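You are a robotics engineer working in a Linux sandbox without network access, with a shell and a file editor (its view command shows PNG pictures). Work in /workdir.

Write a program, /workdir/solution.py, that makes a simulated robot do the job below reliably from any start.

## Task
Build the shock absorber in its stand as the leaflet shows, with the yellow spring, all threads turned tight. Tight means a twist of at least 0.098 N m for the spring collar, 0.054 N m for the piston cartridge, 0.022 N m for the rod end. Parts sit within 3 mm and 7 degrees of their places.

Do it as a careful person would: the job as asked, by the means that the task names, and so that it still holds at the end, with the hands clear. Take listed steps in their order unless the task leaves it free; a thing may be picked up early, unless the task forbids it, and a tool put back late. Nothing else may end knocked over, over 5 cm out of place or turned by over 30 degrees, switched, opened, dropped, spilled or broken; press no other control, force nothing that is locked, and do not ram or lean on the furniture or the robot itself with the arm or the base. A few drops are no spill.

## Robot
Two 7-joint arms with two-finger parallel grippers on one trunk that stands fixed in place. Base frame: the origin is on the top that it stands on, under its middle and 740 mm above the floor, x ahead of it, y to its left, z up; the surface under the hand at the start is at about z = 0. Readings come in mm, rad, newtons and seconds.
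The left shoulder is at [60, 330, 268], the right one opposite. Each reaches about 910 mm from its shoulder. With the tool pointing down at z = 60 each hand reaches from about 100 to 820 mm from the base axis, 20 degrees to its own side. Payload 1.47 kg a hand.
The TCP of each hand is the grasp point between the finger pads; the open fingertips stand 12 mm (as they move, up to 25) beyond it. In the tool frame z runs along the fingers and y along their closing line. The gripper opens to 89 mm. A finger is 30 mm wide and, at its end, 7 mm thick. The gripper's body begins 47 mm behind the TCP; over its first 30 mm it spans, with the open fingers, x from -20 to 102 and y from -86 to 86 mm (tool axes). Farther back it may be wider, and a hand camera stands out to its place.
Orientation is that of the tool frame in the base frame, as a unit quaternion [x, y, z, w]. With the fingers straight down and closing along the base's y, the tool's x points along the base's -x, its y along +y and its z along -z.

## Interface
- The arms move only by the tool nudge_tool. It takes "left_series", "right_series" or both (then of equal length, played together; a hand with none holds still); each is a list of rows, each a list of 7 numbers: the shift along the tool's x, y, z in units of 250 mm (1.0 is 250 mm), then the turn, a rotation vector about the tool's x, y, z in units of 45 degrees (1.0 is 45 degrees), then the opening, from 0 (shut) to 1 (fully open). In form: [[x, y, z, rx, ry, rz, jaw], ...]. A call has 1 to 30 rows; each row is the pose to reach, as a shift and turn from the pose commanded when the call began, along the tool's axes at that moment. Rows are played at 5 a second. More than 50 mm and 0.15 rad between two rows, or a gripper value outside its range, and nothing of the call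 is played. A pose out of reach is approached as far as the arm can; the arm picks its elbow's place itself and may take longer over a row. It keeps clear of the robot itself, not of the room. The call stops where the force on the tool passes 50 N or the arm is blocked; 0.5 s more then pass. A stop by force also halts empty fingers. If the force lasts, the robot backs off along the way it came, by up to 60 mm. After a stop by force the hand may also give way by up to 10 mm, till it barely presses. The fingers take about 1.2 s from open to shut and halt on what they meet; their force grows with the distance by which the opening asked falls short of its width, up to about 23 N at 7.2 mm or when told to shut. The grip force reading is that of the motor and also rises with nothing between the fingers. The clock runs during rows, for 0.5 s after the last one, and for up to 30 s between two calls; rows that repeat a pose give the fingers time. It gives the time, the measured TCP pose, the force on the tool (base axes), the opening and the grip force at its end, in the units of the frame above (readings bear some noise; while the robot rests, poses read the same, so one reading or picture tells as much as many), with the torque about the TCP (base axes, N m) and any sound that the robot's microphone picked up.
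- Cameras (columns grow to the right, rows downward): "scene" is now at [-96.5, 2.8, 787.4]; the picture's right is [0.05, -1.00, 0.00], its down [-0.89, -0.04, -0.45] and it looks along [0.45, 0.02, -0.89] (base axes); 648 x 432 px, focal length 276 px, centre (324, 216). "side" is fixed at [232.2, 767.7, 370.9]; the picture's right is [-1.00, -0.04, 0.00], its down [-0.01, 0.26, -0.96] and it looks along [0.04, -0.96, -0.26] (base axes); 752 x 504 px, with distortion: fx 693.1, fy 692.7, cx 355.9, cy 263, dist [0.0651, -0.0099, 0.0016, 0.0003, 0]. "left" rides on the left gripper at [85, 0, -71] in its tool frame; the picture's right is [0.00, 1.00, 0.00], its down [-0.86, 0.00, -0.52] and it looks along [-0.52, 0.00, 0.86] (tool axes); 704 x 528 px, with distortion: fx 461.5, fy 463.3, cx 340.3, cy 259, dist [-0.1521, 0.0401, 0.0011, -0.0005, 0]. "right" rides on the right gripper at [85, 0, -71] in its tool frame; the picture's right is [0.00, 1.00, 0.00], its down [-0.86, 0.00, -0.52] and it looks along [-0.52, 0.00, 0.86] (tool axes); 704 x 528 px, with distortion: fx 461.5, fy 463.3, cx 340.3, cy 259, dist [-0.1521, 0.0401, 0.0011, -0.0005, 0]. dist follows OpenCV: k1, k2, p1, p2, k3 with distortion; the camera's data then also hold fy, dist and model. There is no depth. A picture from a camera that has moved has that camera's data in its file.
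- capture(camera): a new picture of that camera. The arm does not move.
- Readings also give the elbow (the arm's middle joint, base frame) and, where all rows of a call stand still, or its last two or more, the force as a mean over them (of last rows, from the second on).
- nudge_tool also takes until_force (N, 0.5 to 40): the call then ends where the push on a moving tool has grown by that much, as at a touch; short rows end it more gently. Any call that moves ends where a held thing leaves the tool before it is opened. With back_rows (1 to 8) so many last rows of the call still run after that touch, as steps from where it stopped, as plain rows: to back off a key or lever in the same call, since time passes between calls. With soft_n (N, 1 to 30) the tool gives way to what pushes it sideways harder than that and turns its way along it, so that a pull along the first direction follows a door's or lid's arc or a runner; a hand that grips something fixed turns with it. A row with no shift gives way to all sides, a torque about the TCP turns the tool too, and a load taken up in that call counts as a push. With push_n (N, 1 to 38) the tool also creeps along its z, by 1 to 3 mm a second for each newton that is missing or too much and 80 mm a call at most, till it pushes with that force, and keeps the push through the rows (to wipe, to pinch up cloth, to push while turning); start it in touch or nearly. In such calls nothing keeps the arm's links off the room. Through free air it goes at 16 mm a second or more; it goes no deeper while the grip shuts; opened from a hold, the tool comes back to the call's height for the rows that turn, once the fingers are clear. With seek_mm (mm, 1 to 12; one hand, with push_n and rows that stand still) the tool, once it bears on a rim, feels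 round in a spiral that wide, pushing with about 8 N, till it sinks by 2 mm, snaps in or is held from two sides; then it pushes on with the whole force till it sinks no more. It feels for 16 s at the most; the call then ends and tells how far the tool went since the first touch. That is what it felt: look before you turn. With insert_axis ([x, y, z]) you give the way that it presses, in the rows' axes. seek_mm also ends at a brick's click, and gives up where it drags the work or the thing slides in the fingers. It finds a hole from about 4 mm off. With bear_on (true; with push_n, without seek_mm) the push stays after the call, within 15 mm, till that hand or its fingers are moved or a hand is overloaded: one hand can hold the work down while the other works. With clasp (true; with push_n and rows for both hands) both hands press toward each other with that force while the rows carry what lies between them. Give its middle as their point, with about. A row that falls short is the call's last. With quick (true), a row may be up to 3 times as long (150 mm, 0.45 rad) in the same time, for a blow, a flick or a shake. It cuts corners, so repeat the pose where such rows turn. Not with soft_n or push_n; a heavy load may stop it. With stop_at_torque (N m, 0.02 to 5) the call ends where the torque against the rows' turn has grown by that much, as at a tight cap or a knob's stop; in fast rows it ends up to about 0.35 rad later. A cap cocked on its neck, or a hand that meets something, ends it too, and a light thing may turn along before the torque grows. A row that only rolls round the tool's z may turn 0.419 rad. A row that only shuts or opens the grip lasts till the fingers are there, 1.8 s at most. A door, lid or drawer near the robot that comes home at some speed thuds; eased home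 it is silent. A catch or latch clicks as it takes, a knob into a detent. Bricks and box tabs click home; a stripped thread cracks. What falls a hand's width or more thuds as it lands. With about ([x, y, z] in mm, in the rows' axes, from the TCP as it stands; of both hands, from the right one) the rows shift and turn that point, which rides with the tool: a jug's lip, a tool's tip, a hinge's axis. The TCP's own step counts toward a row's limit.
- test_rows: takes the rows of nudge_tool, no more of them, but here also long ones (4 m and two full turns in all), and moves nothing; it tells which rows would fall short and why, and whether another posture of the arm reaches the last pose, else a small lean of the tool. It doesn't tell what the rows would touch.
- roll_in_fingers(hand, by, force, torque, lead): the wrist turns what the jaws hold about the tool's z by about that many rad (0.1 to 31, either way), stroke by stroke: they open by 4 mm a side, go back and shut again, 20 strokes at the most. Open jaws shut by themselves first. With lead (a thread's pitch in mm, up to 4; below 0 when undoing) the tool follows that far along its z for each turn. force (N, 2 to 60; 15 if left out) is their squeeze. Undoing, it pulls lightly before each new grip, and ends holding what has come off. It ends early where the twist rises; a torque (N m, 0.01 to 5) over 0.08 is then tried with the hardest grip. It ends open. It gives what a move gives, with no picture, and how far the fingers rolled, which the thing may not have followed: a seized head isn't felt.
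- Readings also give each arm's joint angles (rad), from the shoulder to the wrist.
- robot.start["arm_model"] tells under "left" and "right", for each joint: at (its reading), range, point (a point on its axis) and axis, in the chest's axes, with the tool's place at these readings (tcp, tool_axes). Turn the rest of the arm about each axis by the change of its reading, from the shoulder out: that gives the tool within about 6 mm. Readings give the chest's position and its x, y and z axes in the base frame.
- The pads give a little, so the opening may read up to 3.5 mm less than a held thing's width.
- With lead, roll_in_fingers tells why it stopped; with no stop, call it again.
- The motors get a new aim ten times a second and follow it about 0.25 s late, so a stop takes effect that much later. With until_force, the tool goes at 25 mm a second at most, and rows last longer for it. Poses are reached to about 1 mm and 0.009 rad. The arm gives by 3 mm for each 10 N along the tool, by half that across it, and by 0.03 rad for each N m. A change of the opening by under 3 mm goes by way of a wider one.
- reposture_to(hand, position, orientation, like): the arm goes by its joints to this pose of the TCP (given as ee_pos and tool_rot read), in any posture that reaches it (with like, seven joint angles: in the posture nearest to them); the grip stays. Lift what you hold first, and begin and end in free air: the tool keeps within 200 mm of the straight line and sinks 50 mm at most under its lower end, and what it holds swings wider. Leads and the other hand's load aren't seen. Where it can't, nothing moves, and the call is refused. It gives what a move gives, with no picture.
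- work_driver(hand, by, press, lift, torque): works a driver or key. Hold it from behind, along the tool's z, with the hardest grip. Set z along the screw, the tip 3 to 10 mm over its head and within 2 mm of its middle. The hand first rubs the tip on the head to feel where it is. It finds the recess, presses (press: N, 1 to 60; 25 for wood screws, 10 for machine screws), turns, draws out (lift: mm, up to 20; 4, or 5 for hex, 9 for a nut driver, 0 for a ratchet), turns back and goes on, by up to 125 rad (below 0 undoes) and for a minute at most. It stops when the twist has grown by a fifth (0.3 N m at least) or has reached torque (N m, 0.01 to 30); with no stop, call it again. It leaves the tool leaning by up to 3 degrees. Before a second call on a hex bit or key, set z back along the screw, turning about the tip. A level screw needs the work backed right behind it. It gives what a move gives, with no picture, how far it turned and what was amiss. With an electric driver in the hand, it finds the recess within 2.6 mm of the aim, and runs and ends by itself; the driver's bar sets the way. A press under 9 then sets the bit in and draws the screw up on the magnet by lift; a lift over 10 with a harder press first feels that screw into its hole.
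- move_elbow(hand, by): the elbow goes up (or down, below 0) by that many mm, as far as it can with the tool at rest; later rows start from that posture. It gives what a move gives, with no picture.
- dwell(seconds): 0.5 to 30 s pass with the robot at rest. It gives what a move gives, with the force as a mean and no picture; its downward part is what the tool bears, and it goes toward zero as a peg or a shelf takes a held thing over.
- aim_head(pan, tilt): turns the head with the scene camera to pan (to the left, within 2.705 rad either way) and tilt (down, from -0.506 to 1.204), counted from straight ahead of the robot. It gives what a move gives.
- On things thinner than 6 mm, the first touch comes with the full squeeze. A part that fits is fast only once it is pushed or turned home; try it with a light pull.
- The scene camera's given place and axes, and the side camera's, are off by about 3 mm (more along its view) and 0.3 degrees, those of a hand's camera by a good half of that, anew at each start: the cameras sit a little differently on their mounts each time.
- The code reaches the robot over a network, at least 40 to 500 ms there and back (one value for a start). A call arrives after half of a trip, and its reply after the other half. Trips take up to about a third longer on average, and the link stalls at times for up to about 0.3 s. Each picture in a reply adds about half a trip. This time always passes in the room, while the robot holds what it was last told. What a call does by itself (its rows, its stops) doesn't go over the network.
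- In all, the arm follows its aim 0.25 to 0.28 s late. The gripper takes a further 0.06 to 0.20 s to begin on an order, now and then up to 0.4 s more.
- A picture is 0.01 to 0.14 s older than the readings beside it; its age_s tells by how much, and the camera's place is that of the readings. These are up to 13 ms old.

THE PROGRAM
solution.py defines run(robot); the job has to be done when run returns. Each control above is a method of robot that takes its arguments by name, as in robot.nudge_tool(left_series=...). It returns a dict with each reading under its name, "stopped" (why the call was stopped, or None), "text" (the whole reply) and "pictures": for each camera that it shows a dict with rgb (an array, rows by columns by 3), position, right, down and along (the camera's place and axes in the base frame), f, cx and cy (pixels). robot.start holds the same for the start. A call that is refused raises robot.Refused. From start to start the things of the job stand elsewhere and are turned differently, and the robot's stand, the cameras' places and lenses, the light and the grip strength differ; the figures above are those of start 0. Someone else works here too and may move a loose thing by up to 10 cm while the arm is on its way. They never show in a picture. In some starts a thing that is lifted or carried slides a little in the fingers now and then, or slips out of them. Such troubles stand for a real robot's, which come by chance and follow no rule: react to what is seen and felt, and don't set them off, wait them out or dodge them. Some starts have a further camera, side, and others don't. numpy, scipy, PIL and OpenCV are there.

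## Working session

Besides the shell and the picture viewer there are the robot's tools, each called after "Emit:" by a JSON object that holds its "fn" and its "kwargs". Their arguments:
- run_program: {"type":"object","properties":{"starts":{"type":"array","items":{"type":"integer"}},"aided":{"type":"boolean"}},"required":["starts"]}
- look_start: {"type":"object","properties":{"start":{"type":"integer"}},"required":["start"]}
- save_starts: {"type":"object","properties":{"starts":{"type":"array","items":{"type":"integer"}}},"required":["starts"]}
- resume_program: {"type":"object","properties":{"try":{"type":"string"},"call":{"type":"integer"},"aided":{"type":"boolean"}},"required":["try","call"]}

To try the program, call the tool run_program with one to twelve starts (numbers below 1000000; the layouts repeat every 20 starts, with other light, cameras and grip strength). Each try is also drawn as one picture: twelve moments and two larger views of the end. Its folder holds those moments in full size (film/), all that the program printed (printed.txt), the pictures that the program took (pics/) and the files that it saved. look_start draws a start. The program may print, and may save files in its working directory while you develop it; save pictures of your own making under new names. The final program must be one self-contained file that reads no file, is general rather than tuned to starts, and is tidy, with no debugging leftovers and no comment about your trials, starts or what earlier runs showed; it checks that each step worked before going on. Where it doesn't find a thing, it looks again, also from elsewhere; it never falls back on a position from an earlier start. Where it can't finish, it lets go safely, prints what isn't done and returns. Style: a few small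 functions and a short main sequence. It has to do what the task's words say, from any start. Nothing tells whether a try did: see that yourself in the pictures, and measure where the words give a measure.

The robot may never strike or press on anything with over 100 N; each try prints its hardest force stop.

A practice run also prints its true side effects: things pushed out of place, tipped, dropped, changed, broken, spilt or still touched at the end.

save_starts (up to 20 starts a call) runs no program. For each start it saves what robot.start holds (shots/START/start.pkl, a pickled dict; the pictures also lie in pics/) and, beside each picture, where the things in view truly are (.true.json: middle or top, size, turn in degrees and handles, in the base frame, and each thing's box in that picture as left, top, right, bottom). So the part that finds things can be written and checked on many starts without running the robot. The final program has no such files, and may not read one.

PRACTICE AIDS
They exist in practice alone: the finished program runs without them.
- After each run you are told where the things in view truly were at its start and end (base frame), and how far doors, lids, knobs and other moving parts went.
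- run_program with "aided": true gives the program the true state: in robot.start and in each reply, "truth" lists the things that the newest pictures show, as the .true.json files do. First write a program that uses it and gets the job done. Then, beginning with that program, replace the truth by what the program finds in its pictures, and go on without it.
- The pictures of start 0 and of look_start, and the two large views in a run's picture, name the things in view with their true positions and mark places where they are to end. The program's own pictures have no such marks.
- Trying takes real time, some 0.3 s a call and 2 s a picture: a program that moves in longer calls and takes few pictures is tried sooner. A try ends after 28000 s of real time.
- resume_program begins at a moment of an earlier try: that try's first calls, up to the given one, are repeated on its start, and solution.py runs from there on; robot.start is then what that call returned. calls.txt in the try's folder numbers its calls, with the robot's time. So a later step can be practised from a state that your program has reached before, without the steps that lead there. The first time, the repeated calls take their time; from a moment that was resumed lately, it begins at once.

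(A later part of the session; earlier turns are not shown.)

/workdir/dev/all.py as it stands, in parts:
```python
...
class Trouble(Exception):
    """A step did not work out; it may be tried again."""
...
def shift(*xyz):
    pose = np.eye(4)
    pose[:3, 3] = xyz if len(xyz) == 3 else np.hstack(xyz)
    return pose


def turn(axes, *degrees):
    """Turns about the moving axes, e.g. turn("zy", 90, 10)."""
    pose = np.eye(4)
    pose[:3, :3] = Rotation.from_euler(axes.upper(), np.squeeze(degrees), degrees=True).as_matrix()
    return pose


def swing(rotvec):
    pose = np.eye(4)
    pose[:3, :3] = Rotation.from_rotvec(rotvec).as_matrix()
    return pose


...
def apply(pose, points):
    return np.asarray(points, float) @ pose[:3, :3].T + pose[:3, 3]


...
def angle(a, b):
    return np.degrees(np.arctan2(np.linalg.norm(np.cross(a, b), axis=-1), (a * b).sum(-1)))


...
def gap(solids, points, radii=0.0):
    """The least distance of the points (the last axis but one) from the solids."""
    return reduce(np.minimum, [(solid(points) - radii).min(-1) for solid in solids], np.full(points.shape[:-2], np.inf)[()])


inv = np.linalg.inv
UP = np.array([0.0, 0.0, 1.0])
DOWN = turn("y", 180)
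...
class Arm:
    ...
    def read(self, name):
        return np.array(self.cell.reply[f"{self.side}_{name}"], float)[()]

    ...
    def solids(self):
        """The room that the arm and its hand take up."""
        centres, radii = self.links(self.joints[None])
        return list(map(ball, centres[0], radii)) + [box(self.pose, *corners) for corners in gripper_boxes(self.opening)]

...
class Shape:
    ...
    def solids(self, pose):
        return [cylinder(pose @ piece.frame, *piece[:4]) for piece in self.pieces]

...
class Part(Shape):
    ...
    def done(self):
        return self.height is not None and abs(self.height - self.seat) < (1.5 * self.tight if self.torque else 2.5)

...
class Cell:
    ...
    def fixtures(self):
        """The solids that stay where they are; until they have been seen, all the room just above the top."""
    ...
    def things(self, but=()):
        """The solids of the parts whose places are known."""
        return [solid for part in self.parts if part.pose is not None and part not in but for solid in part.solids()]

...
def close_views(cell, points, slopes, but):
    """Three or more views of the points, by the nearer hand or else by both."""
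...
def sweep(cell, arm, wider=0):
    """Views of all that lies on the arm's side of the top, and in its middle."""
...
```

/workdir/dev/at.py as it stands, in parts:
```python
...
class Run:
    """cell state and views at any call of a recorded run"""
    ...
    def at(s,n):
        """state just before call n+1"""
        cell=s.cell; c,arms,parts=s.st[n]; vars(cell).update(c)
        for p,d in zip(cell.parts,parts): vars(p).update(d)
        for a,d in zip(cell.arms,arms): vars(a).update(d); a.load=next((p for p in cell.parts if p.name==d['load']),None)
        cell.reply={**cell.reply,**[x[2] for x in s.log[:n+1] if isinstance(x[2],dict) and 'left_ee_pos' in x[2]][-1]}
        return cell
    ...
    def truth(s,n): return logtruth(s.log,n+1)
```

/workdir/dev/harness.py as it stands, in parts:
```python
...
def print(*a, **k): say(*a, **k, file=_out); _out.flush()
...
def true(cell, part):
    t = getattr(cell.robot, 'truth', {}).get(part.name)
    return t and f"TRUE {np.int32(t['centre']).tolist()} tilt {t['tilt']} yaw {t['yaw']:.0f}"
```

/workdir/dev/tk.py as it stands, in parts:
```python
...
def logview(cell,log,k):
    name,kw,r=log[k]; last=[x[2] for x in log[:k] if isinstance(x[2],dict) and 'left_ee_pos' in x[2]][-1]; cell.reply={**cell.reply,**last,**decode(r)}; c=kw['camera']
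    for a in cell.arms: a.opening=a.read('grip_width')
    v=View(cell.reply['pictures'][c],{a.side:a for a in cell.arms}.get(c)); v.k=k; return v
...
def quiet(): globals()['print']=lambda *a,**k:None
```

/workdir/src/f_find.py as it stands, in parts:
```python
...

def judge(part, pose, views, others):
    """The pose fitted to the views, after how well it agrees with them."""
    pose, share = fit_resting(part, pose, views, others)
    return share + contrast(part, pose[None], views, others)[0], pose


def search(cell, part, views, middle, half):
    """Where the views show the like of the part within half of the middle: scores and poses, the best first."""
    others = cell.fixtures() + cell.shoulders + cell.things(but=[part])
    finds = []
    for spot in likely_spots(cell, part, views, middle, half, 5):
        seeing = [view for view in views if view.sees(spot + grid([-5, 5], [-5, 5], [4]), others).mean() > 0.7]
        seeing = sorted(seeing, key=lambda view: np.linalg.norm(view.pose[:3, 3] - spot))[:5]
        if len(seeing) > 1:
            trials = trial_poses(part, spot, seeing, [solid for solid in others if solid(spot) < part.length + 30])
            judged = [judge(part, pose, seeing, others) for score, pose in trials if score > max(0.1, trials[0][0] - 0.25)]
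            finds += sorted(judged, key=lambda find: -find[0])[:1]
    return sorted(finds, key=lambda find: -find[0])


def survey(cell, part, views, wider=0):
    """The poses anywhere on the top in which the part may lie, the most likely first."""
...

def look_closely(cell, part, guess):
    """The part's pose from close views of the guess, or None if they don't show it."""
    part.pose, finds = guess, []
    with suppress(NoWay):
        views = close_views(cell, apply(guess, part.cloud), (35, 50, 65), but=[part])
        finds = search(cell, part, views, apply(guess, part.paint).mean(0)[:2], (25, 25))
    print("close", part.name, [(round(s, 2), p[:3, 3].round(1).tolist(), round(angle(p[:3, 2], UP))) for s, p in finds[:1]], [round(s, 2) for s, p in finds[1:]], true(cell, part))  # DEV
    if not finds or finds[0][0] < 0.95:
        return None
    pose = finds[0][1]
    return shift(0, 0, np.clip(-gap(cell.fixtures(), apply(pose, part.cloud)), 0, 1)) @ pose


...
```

View /workdir/dev/m.png

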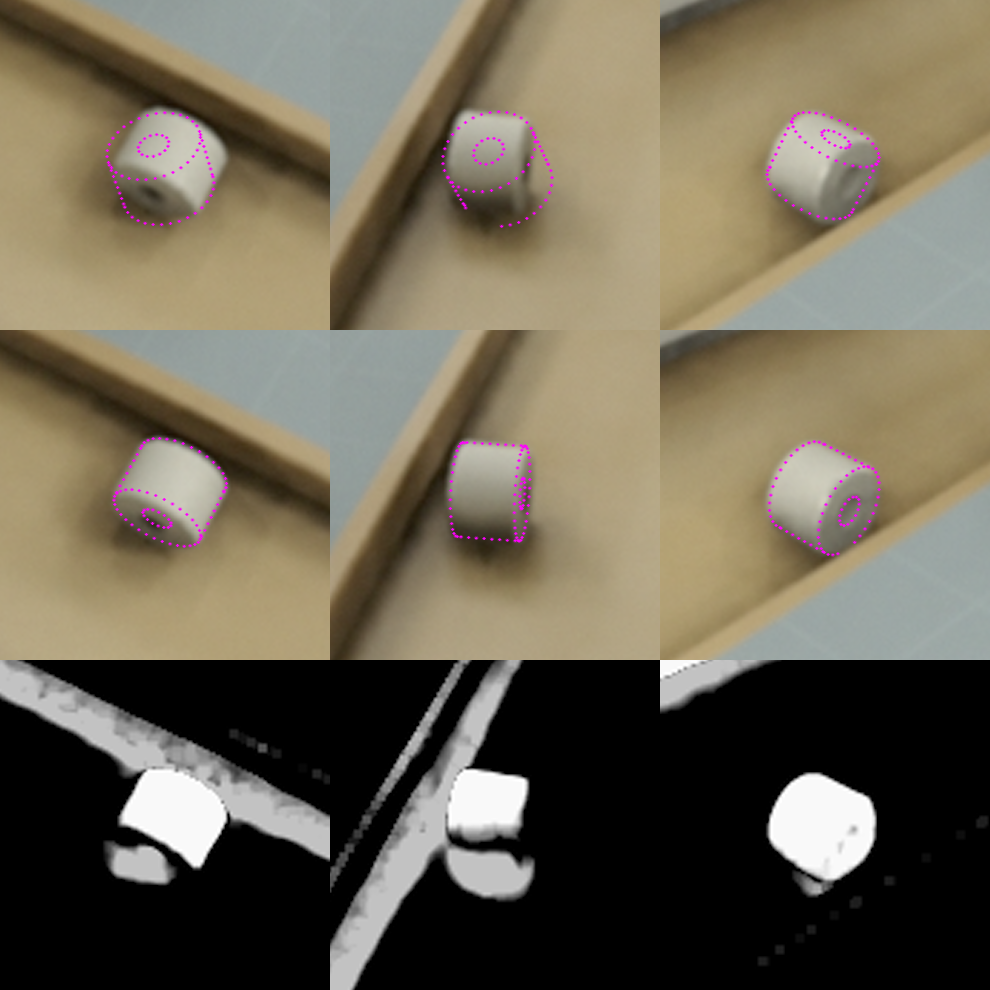

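```bash
cd /workdir && python - <<'EOF'
import re
p='src/f_find.py'; s=open(p).read()
a=s.index('def look_closely'); 
s=s[:a]+'''def polish(part, score, pose, views, others):
    """Tries the part lying every way round at that place, then small changes of the best pose; gives score and pose."""
    rng, middle = np.random.default_rng(0), shift(0, 0, part.length / 2)
    finds = [(score, pose)]
    for bearing in range(0, 360, 20):
        lying = shift((pose @ middle)[:3, 3]) @ turn("zy", bearing, 90) @ inv(middle)
        finds.append(judge(part, shift(0, 0, np.clip(-gap(others, apply(lying, part.cloud)), -3, 3)) @ lying, views, others))
    for count in range(40):
        change = shift(rng.normal(0, 1.5, 3)) @ swing(rng.normal(0, 0.15, 3)) @ (DOWN if count % 4 == 3 else np.eye(4))
        finds.append(judge(part, best_of(finds)[1] @ middle @ change @ inv(middle), views, others))
    return best_of(finds)


def recognise(cell, part, views, spot, guesses=()):
    """The score and the pose with which close views show the part best around the spot."""
    others = cell.fixtures() + cell.things(but=[part])
    finds = search(cell, part, views, spot[:2], (25, 25)) + [judge(part, guess, views, others) for guess in guesses]
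    score, pose = best_of(finds)
    return polish(part, score, pose, views, others) if 0.5 < score < 1.35 else (score, pose)


def look_closely(cell, part, guess):
    """Finds the part in close views of the guess, unless they show nothing or rather a part that looks like it."""
    def centre(pose):
        return apply(pose, part.paint).mean(0)

    part.pose, score = guess, 0
    with suppress(NoWay):
        views = close_views(cell, apply(guess, part.cloud), (35, 50, 65), but=[part])
        score, pose = recognise(cell, part, views, centre(guess), [guess])
        print("close", part.name, round(score, 2), pose[:3, 3].round(1).tolist(), round(angle(pose[:3, 2], UP)), true(cell, part))  # DEV
    part.pose = None
    if score < 0.9:
        return
    for rival in cell.parts:
        if score < 1.3 and rival is not part and rival.height is None and {part.colour, rival.colour} <= {"pale", "dark"}:
            rival_score, rival_pose = recognise(cell, rival, views, centre(pose))
            print("rival", rival.name, round(rival_score, 2), rival_pose[:3, 3].round(1).tolist())  # DEV
            if rival_score > score and gap(rival.solids(rival_pose), apply(pose, part.cloud)) < -1:
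                rival.pose = rival_pose
                return
    part.pose = shift(0, 0, np.clip(-gap(cell.fixtures(), apply(pose, part.cloud)), 0, 1)) @ pose


def locate(cell, part):
    """Finds the part where it was last seen, or else in new views of the top."""
    def guesses():
        if part.pose is not None:
            yield part.pose
        for wider in (0, 120):
            yield from survey(cell, part, [view for arm in cell.arms for view in sweep(cell, arm, wider)], wider)

    for guess in guesses():
        look_closely(cell, part, guess)
        if part.pose is not None:
            return
    raise Trouble(f"the {part.name} is not to be seen")
'''
s=s.replace('''def judge(part,''','''def best_of(finds):
    return max(finds, key=lambda find: find[0], default=(0.0, np.eye(4)))


def judge(part,''')
s=s.replace('''            finds += sorted(judged, key=lambda find: -find[0])[:1]
''','''            finds.append(best_of(judged))
''')
open(p,'w').write(s)
EOF
cat > dev/t_closeall.py <<'EOF'
# every close look of the recorded runs, searched again; compared with the truth
from at import *
import builtins
P=builtins.print; quiet()
def looks(R):
    out=[]
    for name,(j,k0) in [(n,(j,k)) for j,(n,k) in enumerate(R.steps)]:
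        ks=[k for k in R.caps if k>k0][:3]
        if len(ks)==3 and ks[2]-ks[0]<22: out.append((name,ks))
    return out
if __name__=='__main__':
  names=sys.argv[1].split(',')
  for run in sys.argv[2:]:
    R=Run(run); done=[]
    for name,ks in looks(R):
        if not any(name.startswith(n) for n in names): continue
        cell=R.at(ks[-1]); vs=[logview(cell,R.log,k) for k in ks]; cell=R.at(ks[-1]-1); part=next(p for p in cell.parts if p.name==name)
        t=R.truth(ks[-1])[name]
        if part.pose is None or part.height is not None: continue
        key=(name,tuple(np.round(part.pose[:2,3]/30)))
        if done.count(key)>2: continue
        done.append(key); t0=time.time(); g=part.pose; off=np.linalg.norm(apply(g,[0,0,part.length/2])-t['centre'])
        got=[]; _rec=recognise
        def rec(*a): r=_rec(*a); got.append((a[1].name[:4],round(r[0],2))); return r
        globals()['recognise']=rec; globals()['close_views']=lambda *a,**k:vs
        look_closely(cell,part,g); globals()['recognise']=_rec
        p=part.pose
        if p is None: P(run[:3],run[9:],name,got,f'none (guess {off:.0f} off)','BAD' if off<20 else '',flush=True); continue
        tilt=angle(p[:3,2],UP); e=np.linalg.norm(apply(p,[0,0,part.length/2+.2])-t['centre']); dt=abs(tilt-t['tilt']); dt=min(dt,abs(180-tilt-t['tilt'])) if len(part.pieces)==1 else dt
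        P(run[:3],run[9:],name,got,f'err {e:.1f} tilt {tilt:.0f}/{t["tilt"]} {time.time()-t0:.1f}s','BAD' if e>1.6 or dt>7 else '',flush=True)
EOF
cd dev; (OMP_NUM_THREADS=1 timeout 550 python t_closeall.py "bump,rod,spring c" 023_start3 023_start10 023_start14 023_start0 > /tmp/a1.txt 2>&1 &  OMP_NUM_THREADS=1 timeout 550 python t_closeall.py "bump,rod,spring c" 023_start4 023_start9 023_start16 023_start1 > /tmp/a2.txt 2>&1; wait); cat /tmp/a1.txt /tmp/a2.txt
```

```text
Traceback (most recent call last):
  File "/workdir/dev/t_closeall.py", line 26, in <module>
    look_closely(cell,part,g); globals()['recognise']=_rec
    ~~~~~~~~~~~~^^^^^^^^^^^^^
  File "/workdir/dev/all.py", line 1105, in look_closely
    views = close_views(cell, apply(guess, part.cloud), (35, 50, 65), but=[part])
  File "/workdir/dev/all.py", line 843, in close_views
    arm.grip(FULL_OPENING)
    ~~~~~~~~^^^^^^^^^^^^^^
  File "/workdir/dev/all.py", line 253, in grip
    self.slide(self.aim)
    ~~~~~~~~~~^^^^^^^^^^
  File "/workdir/dev/all.py", line 236, in slide
    reply = self.cell.call("nudge_tool", **{self.side + "_series": np.array(rows).tolist()}, **options)
  File "/workdir/dev/all.py", line 740, in call
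    self.reply = {**self.reply, **getattr(self.robot, name)(**arguments)}
                                  ~~~~~~~^^^^^^^^^^^^^^^^^^
AttributeError: 'Stub' object has no attribute 'nudge_tool'
Traceback (most recent call last):
  File "/workdir/dev/t_closeall.py", line 26, in <module>
    look_closely(cell,part,g); globals()['recognise']=_rec
    ~~~~~~~~~~~~^^^^^^^^^^^^^
  File "/workdir/dev/all.py", line 1105, in look_closely
    views = close_views(cell, apply(guess, part.cloud), (35, 50, 65), but=[part])
  File "/workdir/dev/all.py", line 843, in close_views
    arm.grip(FULL_OPENING)
    ~~~~~~~~^^^^^^^^^^^^^^
  File "/workdir/dev/all.py", line 253, in grip
    self.slide(self.aim)
    ~~~~~~~~~~^^^^^^^^^^
  File "/workdir/dev/all.py", line 236, in slide
    reply = self.cell.call("nudge_tool", **{self.side + "_series": np.array(rows).tolist()}, **options)
  File "/workdir/dev/all.py", line 740, in call
    self.reply = {**self.reply, **getattr(self.robot, name)(**arguments)}
                                  ~~~~~~~^^^^^^^^^^^^^^^^^^
AttributeError: 'Stub' object has no attribute 'nudge_tool'
```

```bash
cd /workdir/dev && sed -i "s/globals()\['recognise'\]/look_closely.__globals__['recognise']/g; s/globals()\['close_views'\]/look_closely.__globals__['close_views']/" t_closeall.py; (OMP_NUM_THREADS=1 timeout 570 python t_closeall.py "bump,rod,spring c" 023_start3 023_start10 023_start14 023_start0 > /tmp/a1.txt 2>&1 &  OMP_NUM_THREADS=1 timeout 570 python t_closeall.py "bump,rod,spring c" 023_start4 023_start9 023_start16 023_start1 > /tmp/a2.txt 2>&1; wait); cat /tmp/a1.txt /tmp/a2.txt | grep -v '^close\|^rival'
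```

```text
023 3 spring collar [('spri', 1.42)] err 0.4 tilt 137/43 1.0s 
023 3 spring collar [('spri', 0.05)] none (guess 50 off) 
023 3 bump stop [('bump', 1.02), ('spri', 0.65), ('rod ', 0.61)] err 1.3 tilt 91/90 15.7s 
023 3 bump stop [('bump', 1.04), ('spri', 0.0), ('rod ', 1.37)] none (guess 343 off) 
023 3 bump stop [('bump', 0.96), ('spri', 0.71), ('rod ', 1.36)] err 343.4 tilt 0/90 12.0s BAD
023 3 bump stop [('bump', 0.97), ('spri', 0.82), ('rod ', 1.46)] none (guess 343 off) 
023 10 spring collar [('spri', 1.58)] err 0.6 tilt 180/0 1.0s 
023 10 spring collar [('spri', 1.63)] err 0.6 tilt 180/0 8.0s 
023 10 spring collar [('spri', 1.77)] err 0.4 tilt 0/0 0.5s 
023 10 bump stop [('bump', 1.45)] err 0.2 tilt 180/0 1.3s 
023 10 bump stop [('bump', 1.47)] err 0.2 tilt 180/0 1.3s 
023 10 spring cup [('spri', 1.25), ('rod ', 0.79)] err 0.6 tilt 42/43 15.4s 
023 10 rod end [('rod ', 1.33)] err 0.8 tilt 99/98 7.8s 
023 10 rod end [('rod ', 1.4)] err 0.7 tilt 97/98 2.8s 
023 10 rod end [('rod ', 1.37)] err 0.5 tilt 99/98 1.9s 
023 10 rod end [('rod ', 1.35)] err 0.5 tilt 98/98 5.9s 
023 10 rod end [('rod ', 1.38)] err 0.4 tilt 98/98 6.2s 
023 14 spring collar [('spri', 1.67)] err 0.4 tilt 180/0 0.7s 
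023 14 bump stop [('bump', 1.48)] err 0.5 tilt 0/0 1.1s 
023 14 bump stop [('bump', 1.05), ('spri', 0.74), ('rod ', 1.49)] none (guess 95 off) 
023 14 bump stop [('bump', 1.03), ('spri', 0.76), ('rod ', 1.38)] none (guess 95 off) 
023 14 bump stop [('bump', 1.02), ('spri', 0.71), ('rod ', 1.49)] none (guess 96 off) 
023 14 bump stop [('bump', 1.11), ('spri', 0.83), ('rod ', 1.68)] none (guess 95 off) 
023 14 bump stop [('bump', 1.06), ('spri', 0.69), ('rod ', 1.64)] err 95.8 tilt 174/0 14.4s BAD
023 14 bump stop [('bump', 1.0), ('spri', 0.69), ('rod ', 1.43)] none (guess 95 off) 
023 0 spring collar [('spri', 1.77)] err 0.1 tilt 180/0 1.5s 
023 0 bump stop [('bump', 1.42)] err 0.3 tilt 0/0 1.7s 
023 0 spring cup [('spri', 1.29), ('rod ', 0.79)] err 0.9 tilt 44/43 13.1s 
023 0 rod end [('rod ', 1.64)] err 0.4 tilt 0/0 1.8s 
023 0 rod end [('rod ', 1.63)] err 0.5 tilt 0/0 1.9s 
023 4 spring collar [('spri', 1.76)] err 0.1 tilt 0/0 0.6s 
023 4 bump stop [('bump', 1.54)] err 0.1 tilt 180/0 1.0s 
023 4 spring cup [('spri', 1.59)] err 0.7 tilt 0/0 1.7s 
023 4 spring cup [('spri', 1.52)] err 0.4 tilt 0/0 1.6s 
023 4 rod end [('rod ', 1.53)] err 0.4 tilt 98/98 2.5s 
023 4 rod end [('rod ', 0.41)] none (guess 10 off) BAD
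023 9 spring collar [('spri', 1.5)] err 0.4 tilt 152/27 1.0s 
023 9 spring collar [('spri', 0.03)] none (guess 50 off) 
023 9 bump stop [('bump', 1.39)] err 0.4 tilt 0/0 1.0s 
023 9 spring cup [('spri', 1.55)] err 1.0 tilt 14/14 2.3s 
023 9 rod end [('rod ', 1.48)] err 0.8 tilt 0/0 2.0s 
023 9 rod end [('rod ', 1.66)] err 0.6 tilt 0/0 2.0s 
023 9 rod end [('rod ', 1.65)] err 0.3 tilt 0/0 1.9s 
023 9 rod end [('rod ', 1.67)] err 0.5 tilt 0/0 1.7s 
023 16 spring collar [('spri', 1.47)] err 0.3 tilt 153/26 1.1s 
023 16 spring collar [('spri', 0.05)] none (guess 50 off) 
023 16 bump stop [('bump', 1.46)] err 0.5 tilt 0/0 1.2s 
023 1 spring collar [('spri', 1.61)] err 0.4 tilt 0/0 0.9s 
023 1 bump stop [('bump', 1.54)] err 0.3 tilt 180/0 1.1s 
023 1 rod end [('rod ', 1.54)] err 0.3 tilt 0/0 1.9s 
```

```bash
cd /workdir && python - <<'EOF'
p='src/f_find.py'; s=open(p).read()
s=s.replace("gap(rival.solids(rival_pose), apply(pose, part.cloud)) < -1","gap(rival.solids(rival_pose), centre(pose)[None]) < 4")
open(p,'w').write(s)
EOF
grep -A24 '===== bump' runs/023_start14/out.txt | cut -c1-230 | head -40; echo; grep -A100 '===== spring cup' runs/023_start4/out.txt | cut -c1-230 | grep -v '^ *\[ *-\?[0-9.]* \+-\?[0-9]' | head -70
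```

```text
===== bump stop 261 639.4
close bump stop [(1.48, [389.8, 51.1, 9.5], 0)] [0.98] TRUE [390, 51, 14] tilt 0 yaw -116
approach bump stop left pitch 0 lean 0 in tool [ 0.  -0.  25.7] 13.8 0.27
last look 0.72 0.74 [ 0.2  -0.41 -0.  ]
[282] closed left t 673.0 [389.6, 51.5, 34.7] F [0.0, 0.0, -0.2] T [0.01, 0.04, 0.0] w 14.3 27.6 
hold bump stop 3 [0.35, 0.26, 0.38, 0.36] [-3.43  0.03  2.19] [-0.18  2.82 -0.  ]
axis [0.68, 0.68, 0.67] [ 0.29  0.31 20.12] [  0.19   2.57 139.7 ]
[304] above left t 707.4 [286.1, -29.9, 169.7] F [0.1, -0.1, -0.4] T [0.0, -0.02, -0.01] w 14.1 27.9 
[ -0.2    0.12 142.39]
[305] entered left t 709.5 [286.2, -30.1, 164.7] F [0.4, -0.4, -0.3] T [-0.01, 0.01, -0.02] w 14.1 27.5 stopped in row 7 (left hand): the force on the tool changed by as much as was asked; the c
[ -0.1    0.02 137.38]
[309] upright left t 714.2 [285.8, -33.1, 164.4] F [1.1, 1.0, 1.8] T [-0.02, -0.01, 0.05] w 14.1 27.9 
[310] low left t 715.6 [285.6, -33.8, 164.7] F [0.2, -0.7, 2.1] T [0.01, 0.02, 0.03] w 14.1 27.8 stopped in row 3 (left hand): the force on the tool changed by as much as was asked; the c
[ -0.46  -0.71 137.47] 101.0
[311] low left t 716.9 [286.5, -32.7, 164.7] F [0.3, -0.4, 0.2] T [0.03, 0.03, 0.0] w 14.1 28.3 stopped in row 3 (left hand): the force on the tool changed by as much as was asked; the c
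[  0.22   0.36 137.45] 101.0
axis [0.66, 0.68, 0.68] [-0.07 -0.07 20.2 ] [ -0.82  -5.9  139.65]
inspect bump stop 3 [(0.11, 145.4), (0.07, 136.8), (0.07, 123.3), (0.06, 119.0)] [ -0.    -0.06 145.42] TRUE [263, -3, 37] tilt 0 yaw 118
===== bump stop 323 733.7
survey bump stop [(1.05, [194.0, -61.0, -2.0]), (0.87, [503.0, -22.0, 11.0]), (0.86, [483.0, 88.0, 7.0]), (0.79, [262.0, -4.0, 43.0]), (0.7, [495.0, -51.0, 4.0])]
close bump stop [(0.99, [194.8, -61.2, 9.3], 180)] [0.98, 0.96, 0.5] TRUE [263, -3, 37] tilt 0 yaw 118
Trying again: no way to take the bump stop.
===== bump stop 370 840.5
close bump stop [(0.96, [195.2, -61.2, 9.3], 180)] [0.93, 0.43, 0.34] TRUE [263, -3, 37] tilt 0 yaw 118
Trying again: no way to take the bump stop.
===== bump stop 385 897.0
close bump stop [(1.03, [195.5, -61.5, -0.8], 13)] [0.94, 0.35] TRUE [263, -3, 37] tilt 0 yaw 118
Trying again: no way to take the bump stop.
===== bump stop 401 954.6
close bump stop [(0.96, [194.9, -61.7, 8.9], 180)] [0.93, 0.39, 0.33] TRUE [263, -3, 37] tilt 0 yaw 118
Trying again: no way to take the bump stop.
===== bump stop 416 1011.2
close bump stop [(1.11, [193.1, -60.1, 9.7], 161)] [1.1, 0.81, 0.54] TRUE [263, -3, 37] tilt 0 yaw 118
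Trying again: no way to take the bump stop.
===== bump stop 432 1068.1
close bump stop [(0.99, [195.0, -61.5, -0.9], 0)] [0.99, 0.71] TRUE [263, -3, 37] tilt 0 yaw 118
Trying again: no way to take the bump stop.
===== bump stop 447 1123.2
close bump stop [(0.94, [194.9, -62.0, 9.3], 180)] [0.85, 0.76, 0.44] TRUE [263, -3, 37] tilt 0 yaw 118
survey bump stop [(1.01, [194.0, -61.0, -0.0]), (0.93, [495.0, -23.0, 6.0]), (0.85, [489.0, 97.0, 9.0]), (0.82, [505.0, -50.0, 12.0]), (0.79, [259.0, -6.0, 41.0])]

===== spring cup 400 871.8
REFUSED reposture_to it found no way there; nothing moved
REFUSED reposture_to it found no way there; nothing moved
REFUSED reposture_to it found no way there; nothing moved
REFUSED reposture_to it found no way there; nothing moved
REFUSED reposture_to it found no way there; nothing moved
REFUSED reposture_to it found no way there; nothing moved
close spring cup [(1.59, [162.7, -185.6, -0.1], 0)] [0.27, 0.16] TRUE [163, -186, 6] tilt 0 yaw 153
REFUSED reposture_to it found no way there; nothing moved
Trying again: the left arm found no way to its place.
===== spring cup 429 918.5
close spring cup [(1.52, [162.8, -185.7, 0.3], 0)] [1.52, 0.49] TRUE [163, -186, 6] tilt 0 yaw 153
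approach spring cup left pitch 0 lean 0 in tool [ 0.   -0.   26.15] 27.8 0.88
last look 0.63 0.79 [ 0.11  0.1  -0.  ]
[458] closed left t 968.5 [163.3, -185.6, 26.3] F [0.5, -0.2, 0.0] T [0.0, 0.0, 0.0] w 28.2 28.1 
hold spring cup 3 [0.49, 0.48, 0.5, 0.49] [ 0.57 -0.03 -0.04] [0.08 0.41 0.  ]
axis [0.52, 0.51, 0.4] [-0.06 -0.27 20.12] [  0.14   8.98 139.36]
[482] above left t 1007.2 [290.2, -122.7, 168.6] F [0.1, 0.3, 0.4] T [-0.02, 0.02, 0.0] w 28.2 27.3 
[483] entered left t 1010.0 [289.6, -123.1, 159.3] F [-0.8, -0.4, -0.6] T [0.01, 0.0, -0.03] w 28.2 27.7 
[484] upright left t 1012.1 [288.9, -133.7, 160.2] F [0.6, 0.1, 0.4] T [-0.01, -0.01, 0.02] w 28.2 27.9 
[485] low left t 1013.8 [288.0, -133.8, 149.2] F [-0.6, -0.5, 0.5] T [-0.02, 0.0, -0.02] w 28.2 28.2 
[486] low left t 1015.4 [288.3, -134.3, 147.4] F [0.3, 0.6, 0.6] T [0.03, 0.0, -0.01] w 28.2 27.8 stopped in row 5 (left hand): the force on the tool changed by as much as was asked; the c
axis [0.5, 0.48, 0.39] [-0.1  -0.12 20.01] [  0.43   7.89 139.34]
inspect spring cup 3 [(0.6, 120.9), (0.59, 121.0), (0.14, 129.0), (0.07, 137.9)] [ -0.25  -0.12 120.88] TRUE [289, -127, 126] tilt 4 yaw -14
===== rod end 499 1036.8
close rod end [(1.53, [316.7, 108.6, 7.2], 98)] [0.61, 0.55, 0.44] TRUE [319, 121, 5] tilt 98 yaw -12
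approach rod end left pitch 60 lean 38 in tool [-4.59 -0.   32.7 ] 14.5 2.85
last look 0.74 0.87 [-0.27  0.04  0.  ]
[522] closed left t 1077.2 [320.7, 131.6, 29.9] F [1.6, 0.1, -0.2] T [0.03, -0.03, 0.01] w 14.8 28.7 
hold rod end 1 [0.66, 0.58, 0.66, 0.34] [-0.11  0.11 -0.65] [ 0.62 -0.03 -0.48]
axis [0.64, 0.29, 0.3] [ 0.1 -0.  20. ] [ -0.64   7.93 139.33]
[530] above left t 1098.0 [314.1, -124.6, 162.1] F [0.9, 1.2, -0.9] T [-0.01, 0.01, 0.02] w 14.8 27.7 
[531] entered left t 1100.4 [313.5, -125.7, 156.3] F [-0.8, -0.1, 0.7] T [0.03, 0.0, 0.02] w 14.8 27.5 stopped in row 8 (left hand): the force on the tool changed by as much as was asked; the c
[533] upright left t 1103.5 [314.7, -133.9, 156.5] F [-0.1, 0.0, 0.2] T [0.03, -0.02, 0.01] w 14.8 27.6 
[533] low left t 1103.5 [314.7, -133.9, 156.5] F [-0.1, 0.0, 0.2] T [0.03, -0.02, 0.01] w 14.8 27.6 
[534] low left t 1104.8 [314.7, -133.8, 156.5] F [-0.3, 0.7, 0.3] T [0.03, 0.0, -0.01] w 14.8 27.8 
axis [0.5, 0.48, 0.28] [ 0.02 -0.03 19.87] [ -0.53   7.   139.26]
inspect rod end 3 [(0.6, 136.6), (0.59, 136.6), (0.34, 136.6), (0.34, 136.6)] [  0.36   0.13 136.63] TRUE [289, -126, 149] tilt 3 yaw 90
===== rod end 547 1129.5
approach rod end right pitch 0 lean 3 in tool [ 0. -0. 32.] 14.5 0.0
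[568] upright right t 1163.2 [288.6, -134.4, 169.2] F [-0.6, -0.2, 0.5] T [0.04, 0.05, 0.0] w 14.7 28.2 
[568] low right t 1163.2 [288.6, -134.4, 169.2] F [-0.6, -0.2, 0.5] T [0.04, 0.05, 0.0] w 14.7 28.2 
[569] low right t 1164.6 [288.9, -134.9, 169.2] F [-0.7, 0.3, -0.7] T [0.02, 0.02, 0.02] w 14.7 27.2 stopped in row 4 (right hand): the force on the tool changed by as much as was asked; the 
[570] rolled right t 1225.9 [288.8, -134.6, 167.0] F [-0.1, -0.1, -0.1] T [0.02, -0.01, -0.02] w 22.2 0.0 
['fingers rolled: 18.5', 'strokes: 7']
[571] rolled right t 1285.8 [288.7, -134.7, 165.2] F [-0.6, -0.3, 0.4] T [0.06, 0.02, 0.06] w 22.2 0.0 
['fingers rolled: 15.708', 'strokes: 6']
[573] rolled right t 1320.9 [287.8, -134.5, 164.6] F [0.7, -0.4, -0.9] T [-0.01, -0.04, -0.01] w 22.9 0.1 the twist at the wrist rose to the torque asked for
['fingers rolled: 3.63', 'strokes: 4', 'stopped: the twist at the wrist rose to the torque asked for']
[575] rolled right t 1333.8 [288.8, -134.4, 164.4] F [0.5, 0.3, 0.8] T [0.0, -0.01, -0.01] w 22.5 0.0 the twist at the wrist rose to the torque asked for
['fingers rolled: 0.035', 'strokes: 2', 'stopped: the twist at the wrist rose to the torque asked for']
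axis [0.49, 0.5, 0.26] [-0.22 -0.14 19.89] [  0.21   5.84 139.34]
inspect rod end 3 [(0.65, 132.5), (0.64, 132.4), (0.34, 132.4), (0.34, 132.4)] [  0.17   0.01 132.48] TRUE [290, -128, 145] tilt 3 yaw 85
===== straighten 587 1349.8 -5.007517256955048 0.0
approach rod end right pitch 0 lean 3 in tool [ 0.  0. 32.] 14.5 0.0
[602] upright right t 1373.7 [290.7, -134.3, 164.4] F [0.0, -0.2, 2.9] T [-0.04, 0.03, -0.04] w 14.7 28.0 
axis [0.25, 0.48, 0.47] [-0.31 -0.12 19.98] [ -0.44  -4.51 139.5 ]
inspect rod end 3 [(0.59, 132.4), (0.56, 132.5), (0.3, 132.7), (0.29, 132.7)] [  0.11   0.11 132.4 ] TRUE [289, -139, 145] tilt 2 yaw 89
===== straighten 614 1390.7 0.03604511389626264 0.6
approach rod end right pitch 0 lean 2 in tool [ 0.  0. 32.] 14.5 0.0
[629] upright right t 1416.2 [289.3, -133.6, 164.5] F [0.1, -1.3, 2.5] T [0.01, -0.05, 0.01] w 14.6 28.2 
axis [0.31, 0.51, 0.52] [ 0.07  0.01 19.95] [ -0.41  -5.5  139.42]
inspect rod end 3 [(0.6, 132.6), (0.59, 132.6), (0.31, 132.6), (0.3, 132.5)] [  0.33   0.01 132.6 ] TRUE [289, -140, 145] tilt 3 yaw 89
===== straighten 641 1433.2 -0.8222973290300198 1.2
approach rod end right pitch 0 lean 3 in tool [ 0. -0. 32.] 14.5 0.0
[650] upright right t 1450.0 [289.3, -132.5, 164.0] F [-0.6, -1.6, 0.9] T [-0.1, 0.0, 0.01] w 14.8 27.5 
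axis [0.49, 0.5, 0.49] [ 0.08  0.51 19.87] [ -0.09   1.29 139.46]
inspect rod end 3 [(0.64, 132.4), (0.62, 132.5), (0.35, 132.7), (0.32, 132.4)] [  0.19  -0.06 132.38] TRUE [289, -133, 145] tilt 0 yaw 89
The shock absorber is built.
```

```bash
cd /workdir/dev && cat t_hold.py t_hold2.py; grep -h "^hold" ../runs/023*/out.txt ../runs/022*/out.txt | sort | cut -c1-150
```

```text
from at import *
import builtins
R=Run(sys.argv[1]); k=int(sys.argv[2])   # k = last capture of the line-up
vs=R.views(k-6,k); cell=R.at(k); arm=next(a for a in cell.arms if a.load); part=arm.load
before=part.pose.copy(); measure_hold(arm,vs); after=part.pose
c=apply(before,part.cloud[part.cloud[:,2]<14]).mean(0); o=cell.solids(arm)
save('m.png',[overlay(v,it,c,22,380,o) for it in ([],[(part,before)],[(part,after)]) for v in vs],len(vs))
from at import *
import builtins
P=builtins.print
quiet()
def lineups(R):
    for i,k in enumerate(R.caps):
        a=R.st[k][1] if k in R.st and R.st[k] else None
        if a is None: continue
        holder=[x for x in a if x['load']]
        if holder and R.log[k][1]['camera']==holder[0]['side']:
            ks=[k]
            for j in R.caps[:i][::-1][:2]:
                if R.log[j][1]['camera']!=holder[0]['side'] and any(x['load'] for x in R.st[j][1]): ks.insert(0,j)
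                else: break
            yield ks
if __name__=='__main__':
  for run in sys.argv[1:]:
    R=Run(run)
    for ks in lineups(R):
        cell=R.at(ks[-1]); vs=[logview(cell,R.log,k) for k in ks]; cell=R.at(ks[-1]); arm=next(a for a in cell.arms if a.load); part=arm.load
        if part.name not in ('bump stop','spring cup','rod end'): continue
        frame=arm.pose@shift(0,0,20); o=cell.fixtures()+cell.things([part])
        s=''
        for v in vs+[None]:
            p,sh=fit(part,part.pose,[v] if v else vs,frame,[1.5,1,1.5,.5,2,2*(not part.round)],o)
            d=arm.pose[:3,:3].T@(p-part.pose)[:3,3]
            if v: w=arm.pose[:3,:3].T@(v.pose[:3,3]-frame[:3,3]); s+=f' | az{np.degrees(np.arctan2(w[1],w[0])):4.0f} y{d[1]:5.2f} {sh:.2f}'
            else: s+=f' || {d} {sh:.2f}'
        P(run[4:],ks[-1],part.name,arm.side[0],s,flush=True)
hold bump stop 0.32794397360935706 [-0.88  0.03  0.91] [-0.06  0.    0.  ]
hold bump stop 0.36149402469844677 [-0.86 -0.01  0.16] [ 0.07  0.98 -0.  ]
hold bump stop 0.37149976541833724 [-0.93 -0.04  0.1 ] [0.06 2.18 0.  ]
hold bump stop 0.41235668008724147 [-0.24 -0.02 -0.09] [ 0.09  0.29 -0.  ]
hold bump stop 0.43842394856421485 [-0.98 -0.01 -1.19] [ 0.03  2.44 -0.  ]
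hold bump stop 3 [0.33, 0.31, 0.41, 0.39] [-2.44 -0.06  0.96] [ 0.1   3.16 -0.  ]
hold bump stop 3 [0.35, 0.26, 0.38, 0.36] [-3.43  0.03  2.19] [-0.18  2.82 -0.  ]
hold bump stop 3 [0.41, 0.32, 0.43, 0.36] [-0.85 -0.02 -0.13] [ 0.13  1.41 -0.  ]
hold bump stop 3 [0.43, 0.27, 0.59, 0.46] [-1.5  -0.08 -0.7 ] [ 0.13  4.02 -0.  ]
hold bump stop 3 [0.44, 0.27, 0.38, 0.36] [-1.19  0.01 -0.43] [-0.06  0.54 -0.  ]
hold bump stop 3 [0.46, 0.31, 0.51, 0.56] [-2.4   0.03 -2.35] [ 0.01  5.33 -0.  ]
hold bump stop 3 [0.54, 0.37, 0.64, 0.64] [-1.21  0.04 -2.04] [-0.05  3.2  -0.  ]
hold piston cartridge 0.47226925995216923 [ 0.42  0.19 -0.83] [ 0.28 -0.02 -0.  ]
hold piston cartridge 0.4777868655836462 [-0.17 -0.05  0.09] [-0.11  0.11 -0.  ]
hold piston cartridge 0.49616068640578287 [ 1.33 -0.28 -0.21] [-0.12  0.13 -0.  ]
hold piston cartridge 0.4982147593950756 [-0.16 -0.02  0.11] [ 0.02 -0.08  0.  ]
hold piston cartridge 0.5027576612161285 [0.04 0.39 1.91] [0.32 0.33 0.  ]
hold piston cartridge 0.5705464119596253 [-0.38  0.16 -0.03] [ 0.22 -0.09 -0.  ]
hold piston cartridge 3 [0.42, 0.44, 0.47, 0.32] [-0.35 -0.42  0.64] [-0.12  0.2  -0.  ]
hold piston cartridge 3 [0.45, 0.46, 0.45, 0.45] [0.01 0.06 0.18] [0.05 0.19 0.  ]
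hold piston cartridge 3 [0.48, 0.48, 0.49, 0.41] [0.34 0.2  0.18] [ 0.27 -0.26 -0.  ]
hold piston cartridge 3 [0.48, 0.49, 0.47, 0.48] [ 0.22 -0.08  0.51] [-0.19 -0.24  0.  ]
hold piston cartridge 3 [0.49, 0.48, 0.49, 0.49] [-0.49  0.1  -0.37] [0.07 0.3  0.  ]
hold piston cartridge 3 [0.5, 0.29, 0.5, 0.49] [-0.3   0.06  1.3 ] [0.12 0.57 0.  ]
hold piston cartridge 3 [0.53, 0.48, 0.53, 0.44] [0.19 0.22 3.96] [0.15 0.15 0.  ]
hold piston cartridge 3 [0.53, 0.54, 0.54, 0.54] [ 0.13  0.21 -0.17] [ 0.33 -0.09 -0.  ]
hold rod end 0.6083562063561223 [-0.26  0.11 -0.32] [ 0.98  0.27 -1.18]
hold rod end 1 [0.66, 0.58, 0.66, 0.34] [-0.11  0.11 -0.65] [ 0.62 -0.03 -0.48]
hold rod end 3 [0.3, 0.26, 0.32, 0.26] [ 0.08 -0.02  0.96] [ 0.16  0.79 -1.24]
hold rod end 3 [0.31, 0.25, 0.3, 0.25] [-1.08  0.03  0.87] [ 0.21  0.51 -0.2 ]
hold rod end 3 [0.34, 0.3, 0.34, 0.29] [-0.27  0.02 -0.14] [-0.11  0.22  1.04]
hold rod end 3 [0.35, 0.24, 0.36, 0.23] [-0.03 -0.12 -0.04] [-0.48  0.69 -0.77]
hold rod end 3 [0.35, 0.38, 0.39, 0.24] [ 4.16 -0.   -0.27] [ 0.03 -4.01 -0.03]
hold rod end 3 [0.39, 0.34, 0.37, 0.35] [-0.34  0.07 -1.67] [ 0.48  1.26 -0.52]
hold rod end 3 [0.4, 0.26, 0.39, 0.41] [-0.11  0.08  0.06] [ 0.68  0.45 -0.79]
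hold rod end 3 [0.4, 0.33, 0.42, 0.36] [ 0.03 -0.01 -0.01] [ 0.01 -0.11  0.46]
hold rod end 3 [0.4, 0.4, 0.39, 0.34] [ 0.59 -0.11 -0.08] [-0.49 -0.65 -0.77]
hold rod end 3 [0.43, 0.3, 0.44, 0.41] [-0.05 -0.   -0.07] [-0.12  0.4   0.82]
hold rod end 3 [0.44, 0.33, 0.43, 0.41] [-0.14  0.01 -0.01] [0.21 0.6  0.46]
hold rod end 3 [0.57, 0.59, 0.58, 0.51] [-0.8   0.08  0.32] [0.23 0.29 0.48]
hold shock body 0.4289727019406489 [-0.36 -0.04 -0.58] [-0.   -0.42  0.52]
hold shock body 0.4458703551260004 [ 0.32 -0.05 -0.08] [-0.78 -0.58  0.3 ]
hold shock body 0.4678823133240932 [0.15 0.05 0.5 ] [-0.38  0.35  1.72]
hold shock body 0.49568809481808074 [ 0.68 -0.17 -0.24] [-0.65 -0.43 -1.14]
hold shock body 0.5129375641817725 [-0.14 -0.01 -1.41] [ 0.08 -0.41  0.55]
hold shock body 0.5192368575864647 [-0.33  0.01  0.26] [ 0.18  0.23 -0.62]
hold shock body 0.5493929474642045 [0.32 0.02 0.03] [0.21 0.02 0.55]
hold shock body 0.5555931049946575 [ 0.48  0.09 -0.04] [-0.2  -0.05  0.08]
hold shock body 0.563090344918761 [ 0.57  0.05 -0.12] [ 0.14 -0.13  0.85]
hold shock body 0.5700161786992848 [-0.22 -0.07 -0.28] [-0.05 -0.21  0.25]
hold shock body 3 [0.44, 0.45, 0.44, 0.44] [ 0.41 -0.16  0.1 ] [-0.72  1.08 -0.65]
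hold shock body 3 [0.46, 0.34, 0.49, 0.43] [ 0.27  0.13 -0.08] [ 0.15 -0.27 -1.11]
hold shock body 3 [0.47, 0.48, 0.47, 0.48] [1.16 0.02 0.15] [ 0.4  -1.1   0.71]
hold shock body 3 [0.48, 0.49, 0.48, 0.47] [ 0.95 -0.01  0.6 ] [ 0.21 -0.42  1.06]
hold shock body 3 [0.49, 0.5, 0.5, 0.52] [-0.32  0.06  0.13] [-0.17 -0.1  -1.1 ]
hold shock body 3 [0.5, 0.51, 0.52, 0.52] [ 0.63  0.17 -0.35] [ 0.04 -0.02  2.01]
hold shock body 3 [0.52, 0.52, 0.52, 0.52] [ 0.24  0.02 -0.34] [0.2  0.38 1.37]
hold shock body 3 [0.53, 0.53, 0.52, 0.52] [-0.12 -0.15  0.08] [-0.49 -0.07 -1.08]
hold shock body 3 [0.53, 0.53, 0.54, 0.53] [-0.13 -0.09 -0.22] [-0.08  0.14 -1.22]
hold shock body 3 [0.53, 0.55, 0.55, 0.54] [-0.42  0.02  0.43] [0.15 0.72 0.65]
hold shock body 3 [0.53, 0.56, 0.54, 0.55] [ 0.24  0.03 -0.31] [-0.06 -0.64 -2.14]
hold shock body 3 [0.54, 0.3, 0.53, 0.49] [-0.44 -0.08 -0.14] [ 0.08 -0.17 -2.01]
hold shock body 3 [0.54, 0.32, 0.53, 0.52] [-0.09 -0.01 -0.11] [ 0.09 -0.63 -0.41]
hold shock body 3 [0.56, 0.58, 0.55, 0.56] [0.44 0.09 0.13] [-0.23 -0.41  1.06]
hold shock body 3 [0.63, 0.64, 0.64, 0.64] [0.02 0.18 0.22] [-0.03 -0.1   0.96]
hold shock body 3 [0.64, 0.64, 0.62, 0.62] [-0.14  0.08 -0.13] [ 0.4  -0.05 -0.77]
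hold spring collar 0.43654690454020856 [-0.5  -0.11 -0.51] [0.04 2.01 0.  ]
hold spring collar 0.45320873091635344 [-0.53  0.02  0.32] [-0.16  0.6   0.  ]
hold spring collar 0.4779845108646566 [ 0.69 -0.1  -0.11] [ 0.04 -0.24  0.  ]
hold spring collar 0.5032771676726527 [ 0.26 -0.08 -0.41] [0.18 1.33 0.  ]
hold spring collar 0.5550077992978504 [-0.01 -0.05 -0.51] [0.18 0.97 0.  ]
hold spring collar 3 [0.41, 0.37, 0.43, 0.43] [ 0.31 -0.11 -0.49] [0.05 0.49 0.  ]
hold spring collar 3 [0.43, 0.34, 0.44, 0.45] [-0.27 -0.   -0.12] [0.26 1.5  0.  ]
hold spring collar 3 [0.45, 0.4, 0.46, 0.46] [ 1.85  0.02 -2.51] [-0.11  0.27 -0.  ]
hold spring collar 3 [0.46, 0.46, 0.46, 0.45] [-0.37 -0.01  0.5 ] [-0.    1.11  0.  ]
hold spring collar 3 [0.49, 0.3, 0.49, 0.5] [-0.08 -0.15 -0.48] [ 0.08  1.14 -0.  ]
hold spring collar 3 [0.49, 0.49, 0.51, 0.51] [-0.05 -0.12 -0.13] [-0.12  0.17 -0.  ]
hold spring collar 3 [0.51, 0.49, 0.51, 0.51] [-0.41  0.05 -0.45] [-0.2   1.15 -0.  ]
hold spring collar 3 [0.51, 0.51, 0.51, 0.51] [-0.05 -0.04 -0.44] [-0.07  0.39 -0.  ]
hold spring cup 0.4633209598343402 [ 0.62 -0.    0.38] [ 0.11 -0.05 -0.  ]
hold spring cup 1 [0.63, 0.58, 0.59, 0.65] [-0.2  -0.01  0.47] [ 0.02 -0.83 -0.  ]
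hold spring cup 1 [0.63, 0.58, 0.63, 0.57] [-0.3  -0.02  0.66] [ 0.1  -0.93 -0.  ]
hold spring cup 1 [0.66, 0.58, 0.71, 0.67] [-0.06  0.08  1.28] [-0.3  -3.44 -0.  ]
hold spring cup 3 [0.39, 0.38, 0.42, 0.41] [-1.15 -0.07 -0.7 ] [0.35 3.84 0.  ]
hold spring cup 3 [0.39, 0.41, 0.4, 0.42] [ 0.04  0.01 -0.46] [-0.04 -0.93 -0.  ]
hold spring cup 3 [0.49, 0.48, 0.5, 0.49] [ 0.57 -0.03 -0.04] [0.08 0.41 0.  ]
hold yellow spring 0.27733888949508767 [-1.07  0.09 -0.45] [0.12 1.01 0.  ]
hold yellow spring 0.2916183137156617 [ 0.37 -0.05 -0.5 ] [ 0.02  1.2  -0.  ]
hold yellow spring 0.318539023942281 [ 1.9   0.09 -1.68] [-0.05 -1.13  0.  ]
hold yellow spring 0.3240035206150209 [-1.89  0.03 -2.28] [0.42 0.55 0.  ]
hold yellow spring 0.3358331008025739 [ 2.15 -0.03 -1.61] [ 0.16 -0.63  0.  ]
hold yellow spring 3 [0.3, 0.29, 0.3, 0.29] [ 0.61  0.02 -0.59] [0.19 0.13 0.  ]
hold yellow spring 3 [0.33, 0.33, 0.32, 0.33] [-0.78 -0.   -0.1 ] [0.12 1.24 0.  ]
hold yellow spring 3 [0.35, 0.35, 0.34, 0.34] [ 0.87  0.05 -0.38] [-0.24 -0.49 -0.  ]
hold yellow spring 3 [0.35, 0.36, 0.35, 0.36] [-0.85 -0.   -0.63] [0.1  0.83 0.  ]
hold yellow spring 3 [0.36, 0.36, 0.34, 0.36] [-1.11 -0.02  0.46] [-0.01  0.75  0.  ]
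hold yellow spring 3 [0.39, 0.39, 0.38, 0.39] [-1.16  0.04  0.01] [0.41 1.52 0.  ]
hold yellow spring 3 [0.4, 0.39, 0.4, 0.38] [0.51 0.04 1.  ] [-0.33 -0.05  0.  ]
hold yellow spring 3 [0.48, 0.5, 0.5, 0.49] [ 0.16 -0.07 -0.38] [ 0.14 -0.51 -0.  ]
hold yellow spring 3 [0.49, 0.47, 0.45, 0.48] [-0.12  0.02 -1.59] [-0.04 -3.71  0.  ]
```

```bash
cd /workdir/dev && OMP_NUM_THREADS=1 python t_hold2.py 023_start10 023_start14 023_start9 023_start0 023_start4 023_start1 023_start16 | grep bump
```

```text
start10 394 bump stop r  | az 105 y 0.00 0.00 | az 178 y 0.00 0.50 | az   0 y 0.19 0.52 || [-0.16  0.29 -2.78] 0.52
start14 296 bump stop l  | az-180 y 0.63 0.56 | az-105 y 0.00 0.00 | az  -1 y 0.29 0.49 || [ 0.5   0.38 -1.01] 0.49
start9 331 bump stop r  | az-179 y-0.12 0.48 | az  75 y 0.00 0.00 | az   1 y-0.16 0.52 || [ 0.04 -0.21 -0.91] 0.50
start0 309 bump stop r  | az 150 y-0.18 0.52 | az-139 y 0.42 0.56 | az   0 y 0.11 0.61 || [ 0.06  0.02 -1.86] 0.56
start4 306 bump stop r  | az 149 y-0.19 0.59 | az  61 y 0.00 0.00 | az   1 y 0.13 0.57 || [-0.76  0.13 -0.71] 0.57
start1 317 bump stop l  | az-104 y 0.00 0.00 | az-163 y 0.13 0.53 | az   1 y-0.15 0.47 || [ 0.33 -0.05 -0.74] 0.46
start16 336 bump stop r  | az-134 y 0.00 0.00 | az 151 y-0.07 0.44 | az  -1 y-0.22 0.44 || [-0.3  -0.21 -0.4 ] 0.45
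```

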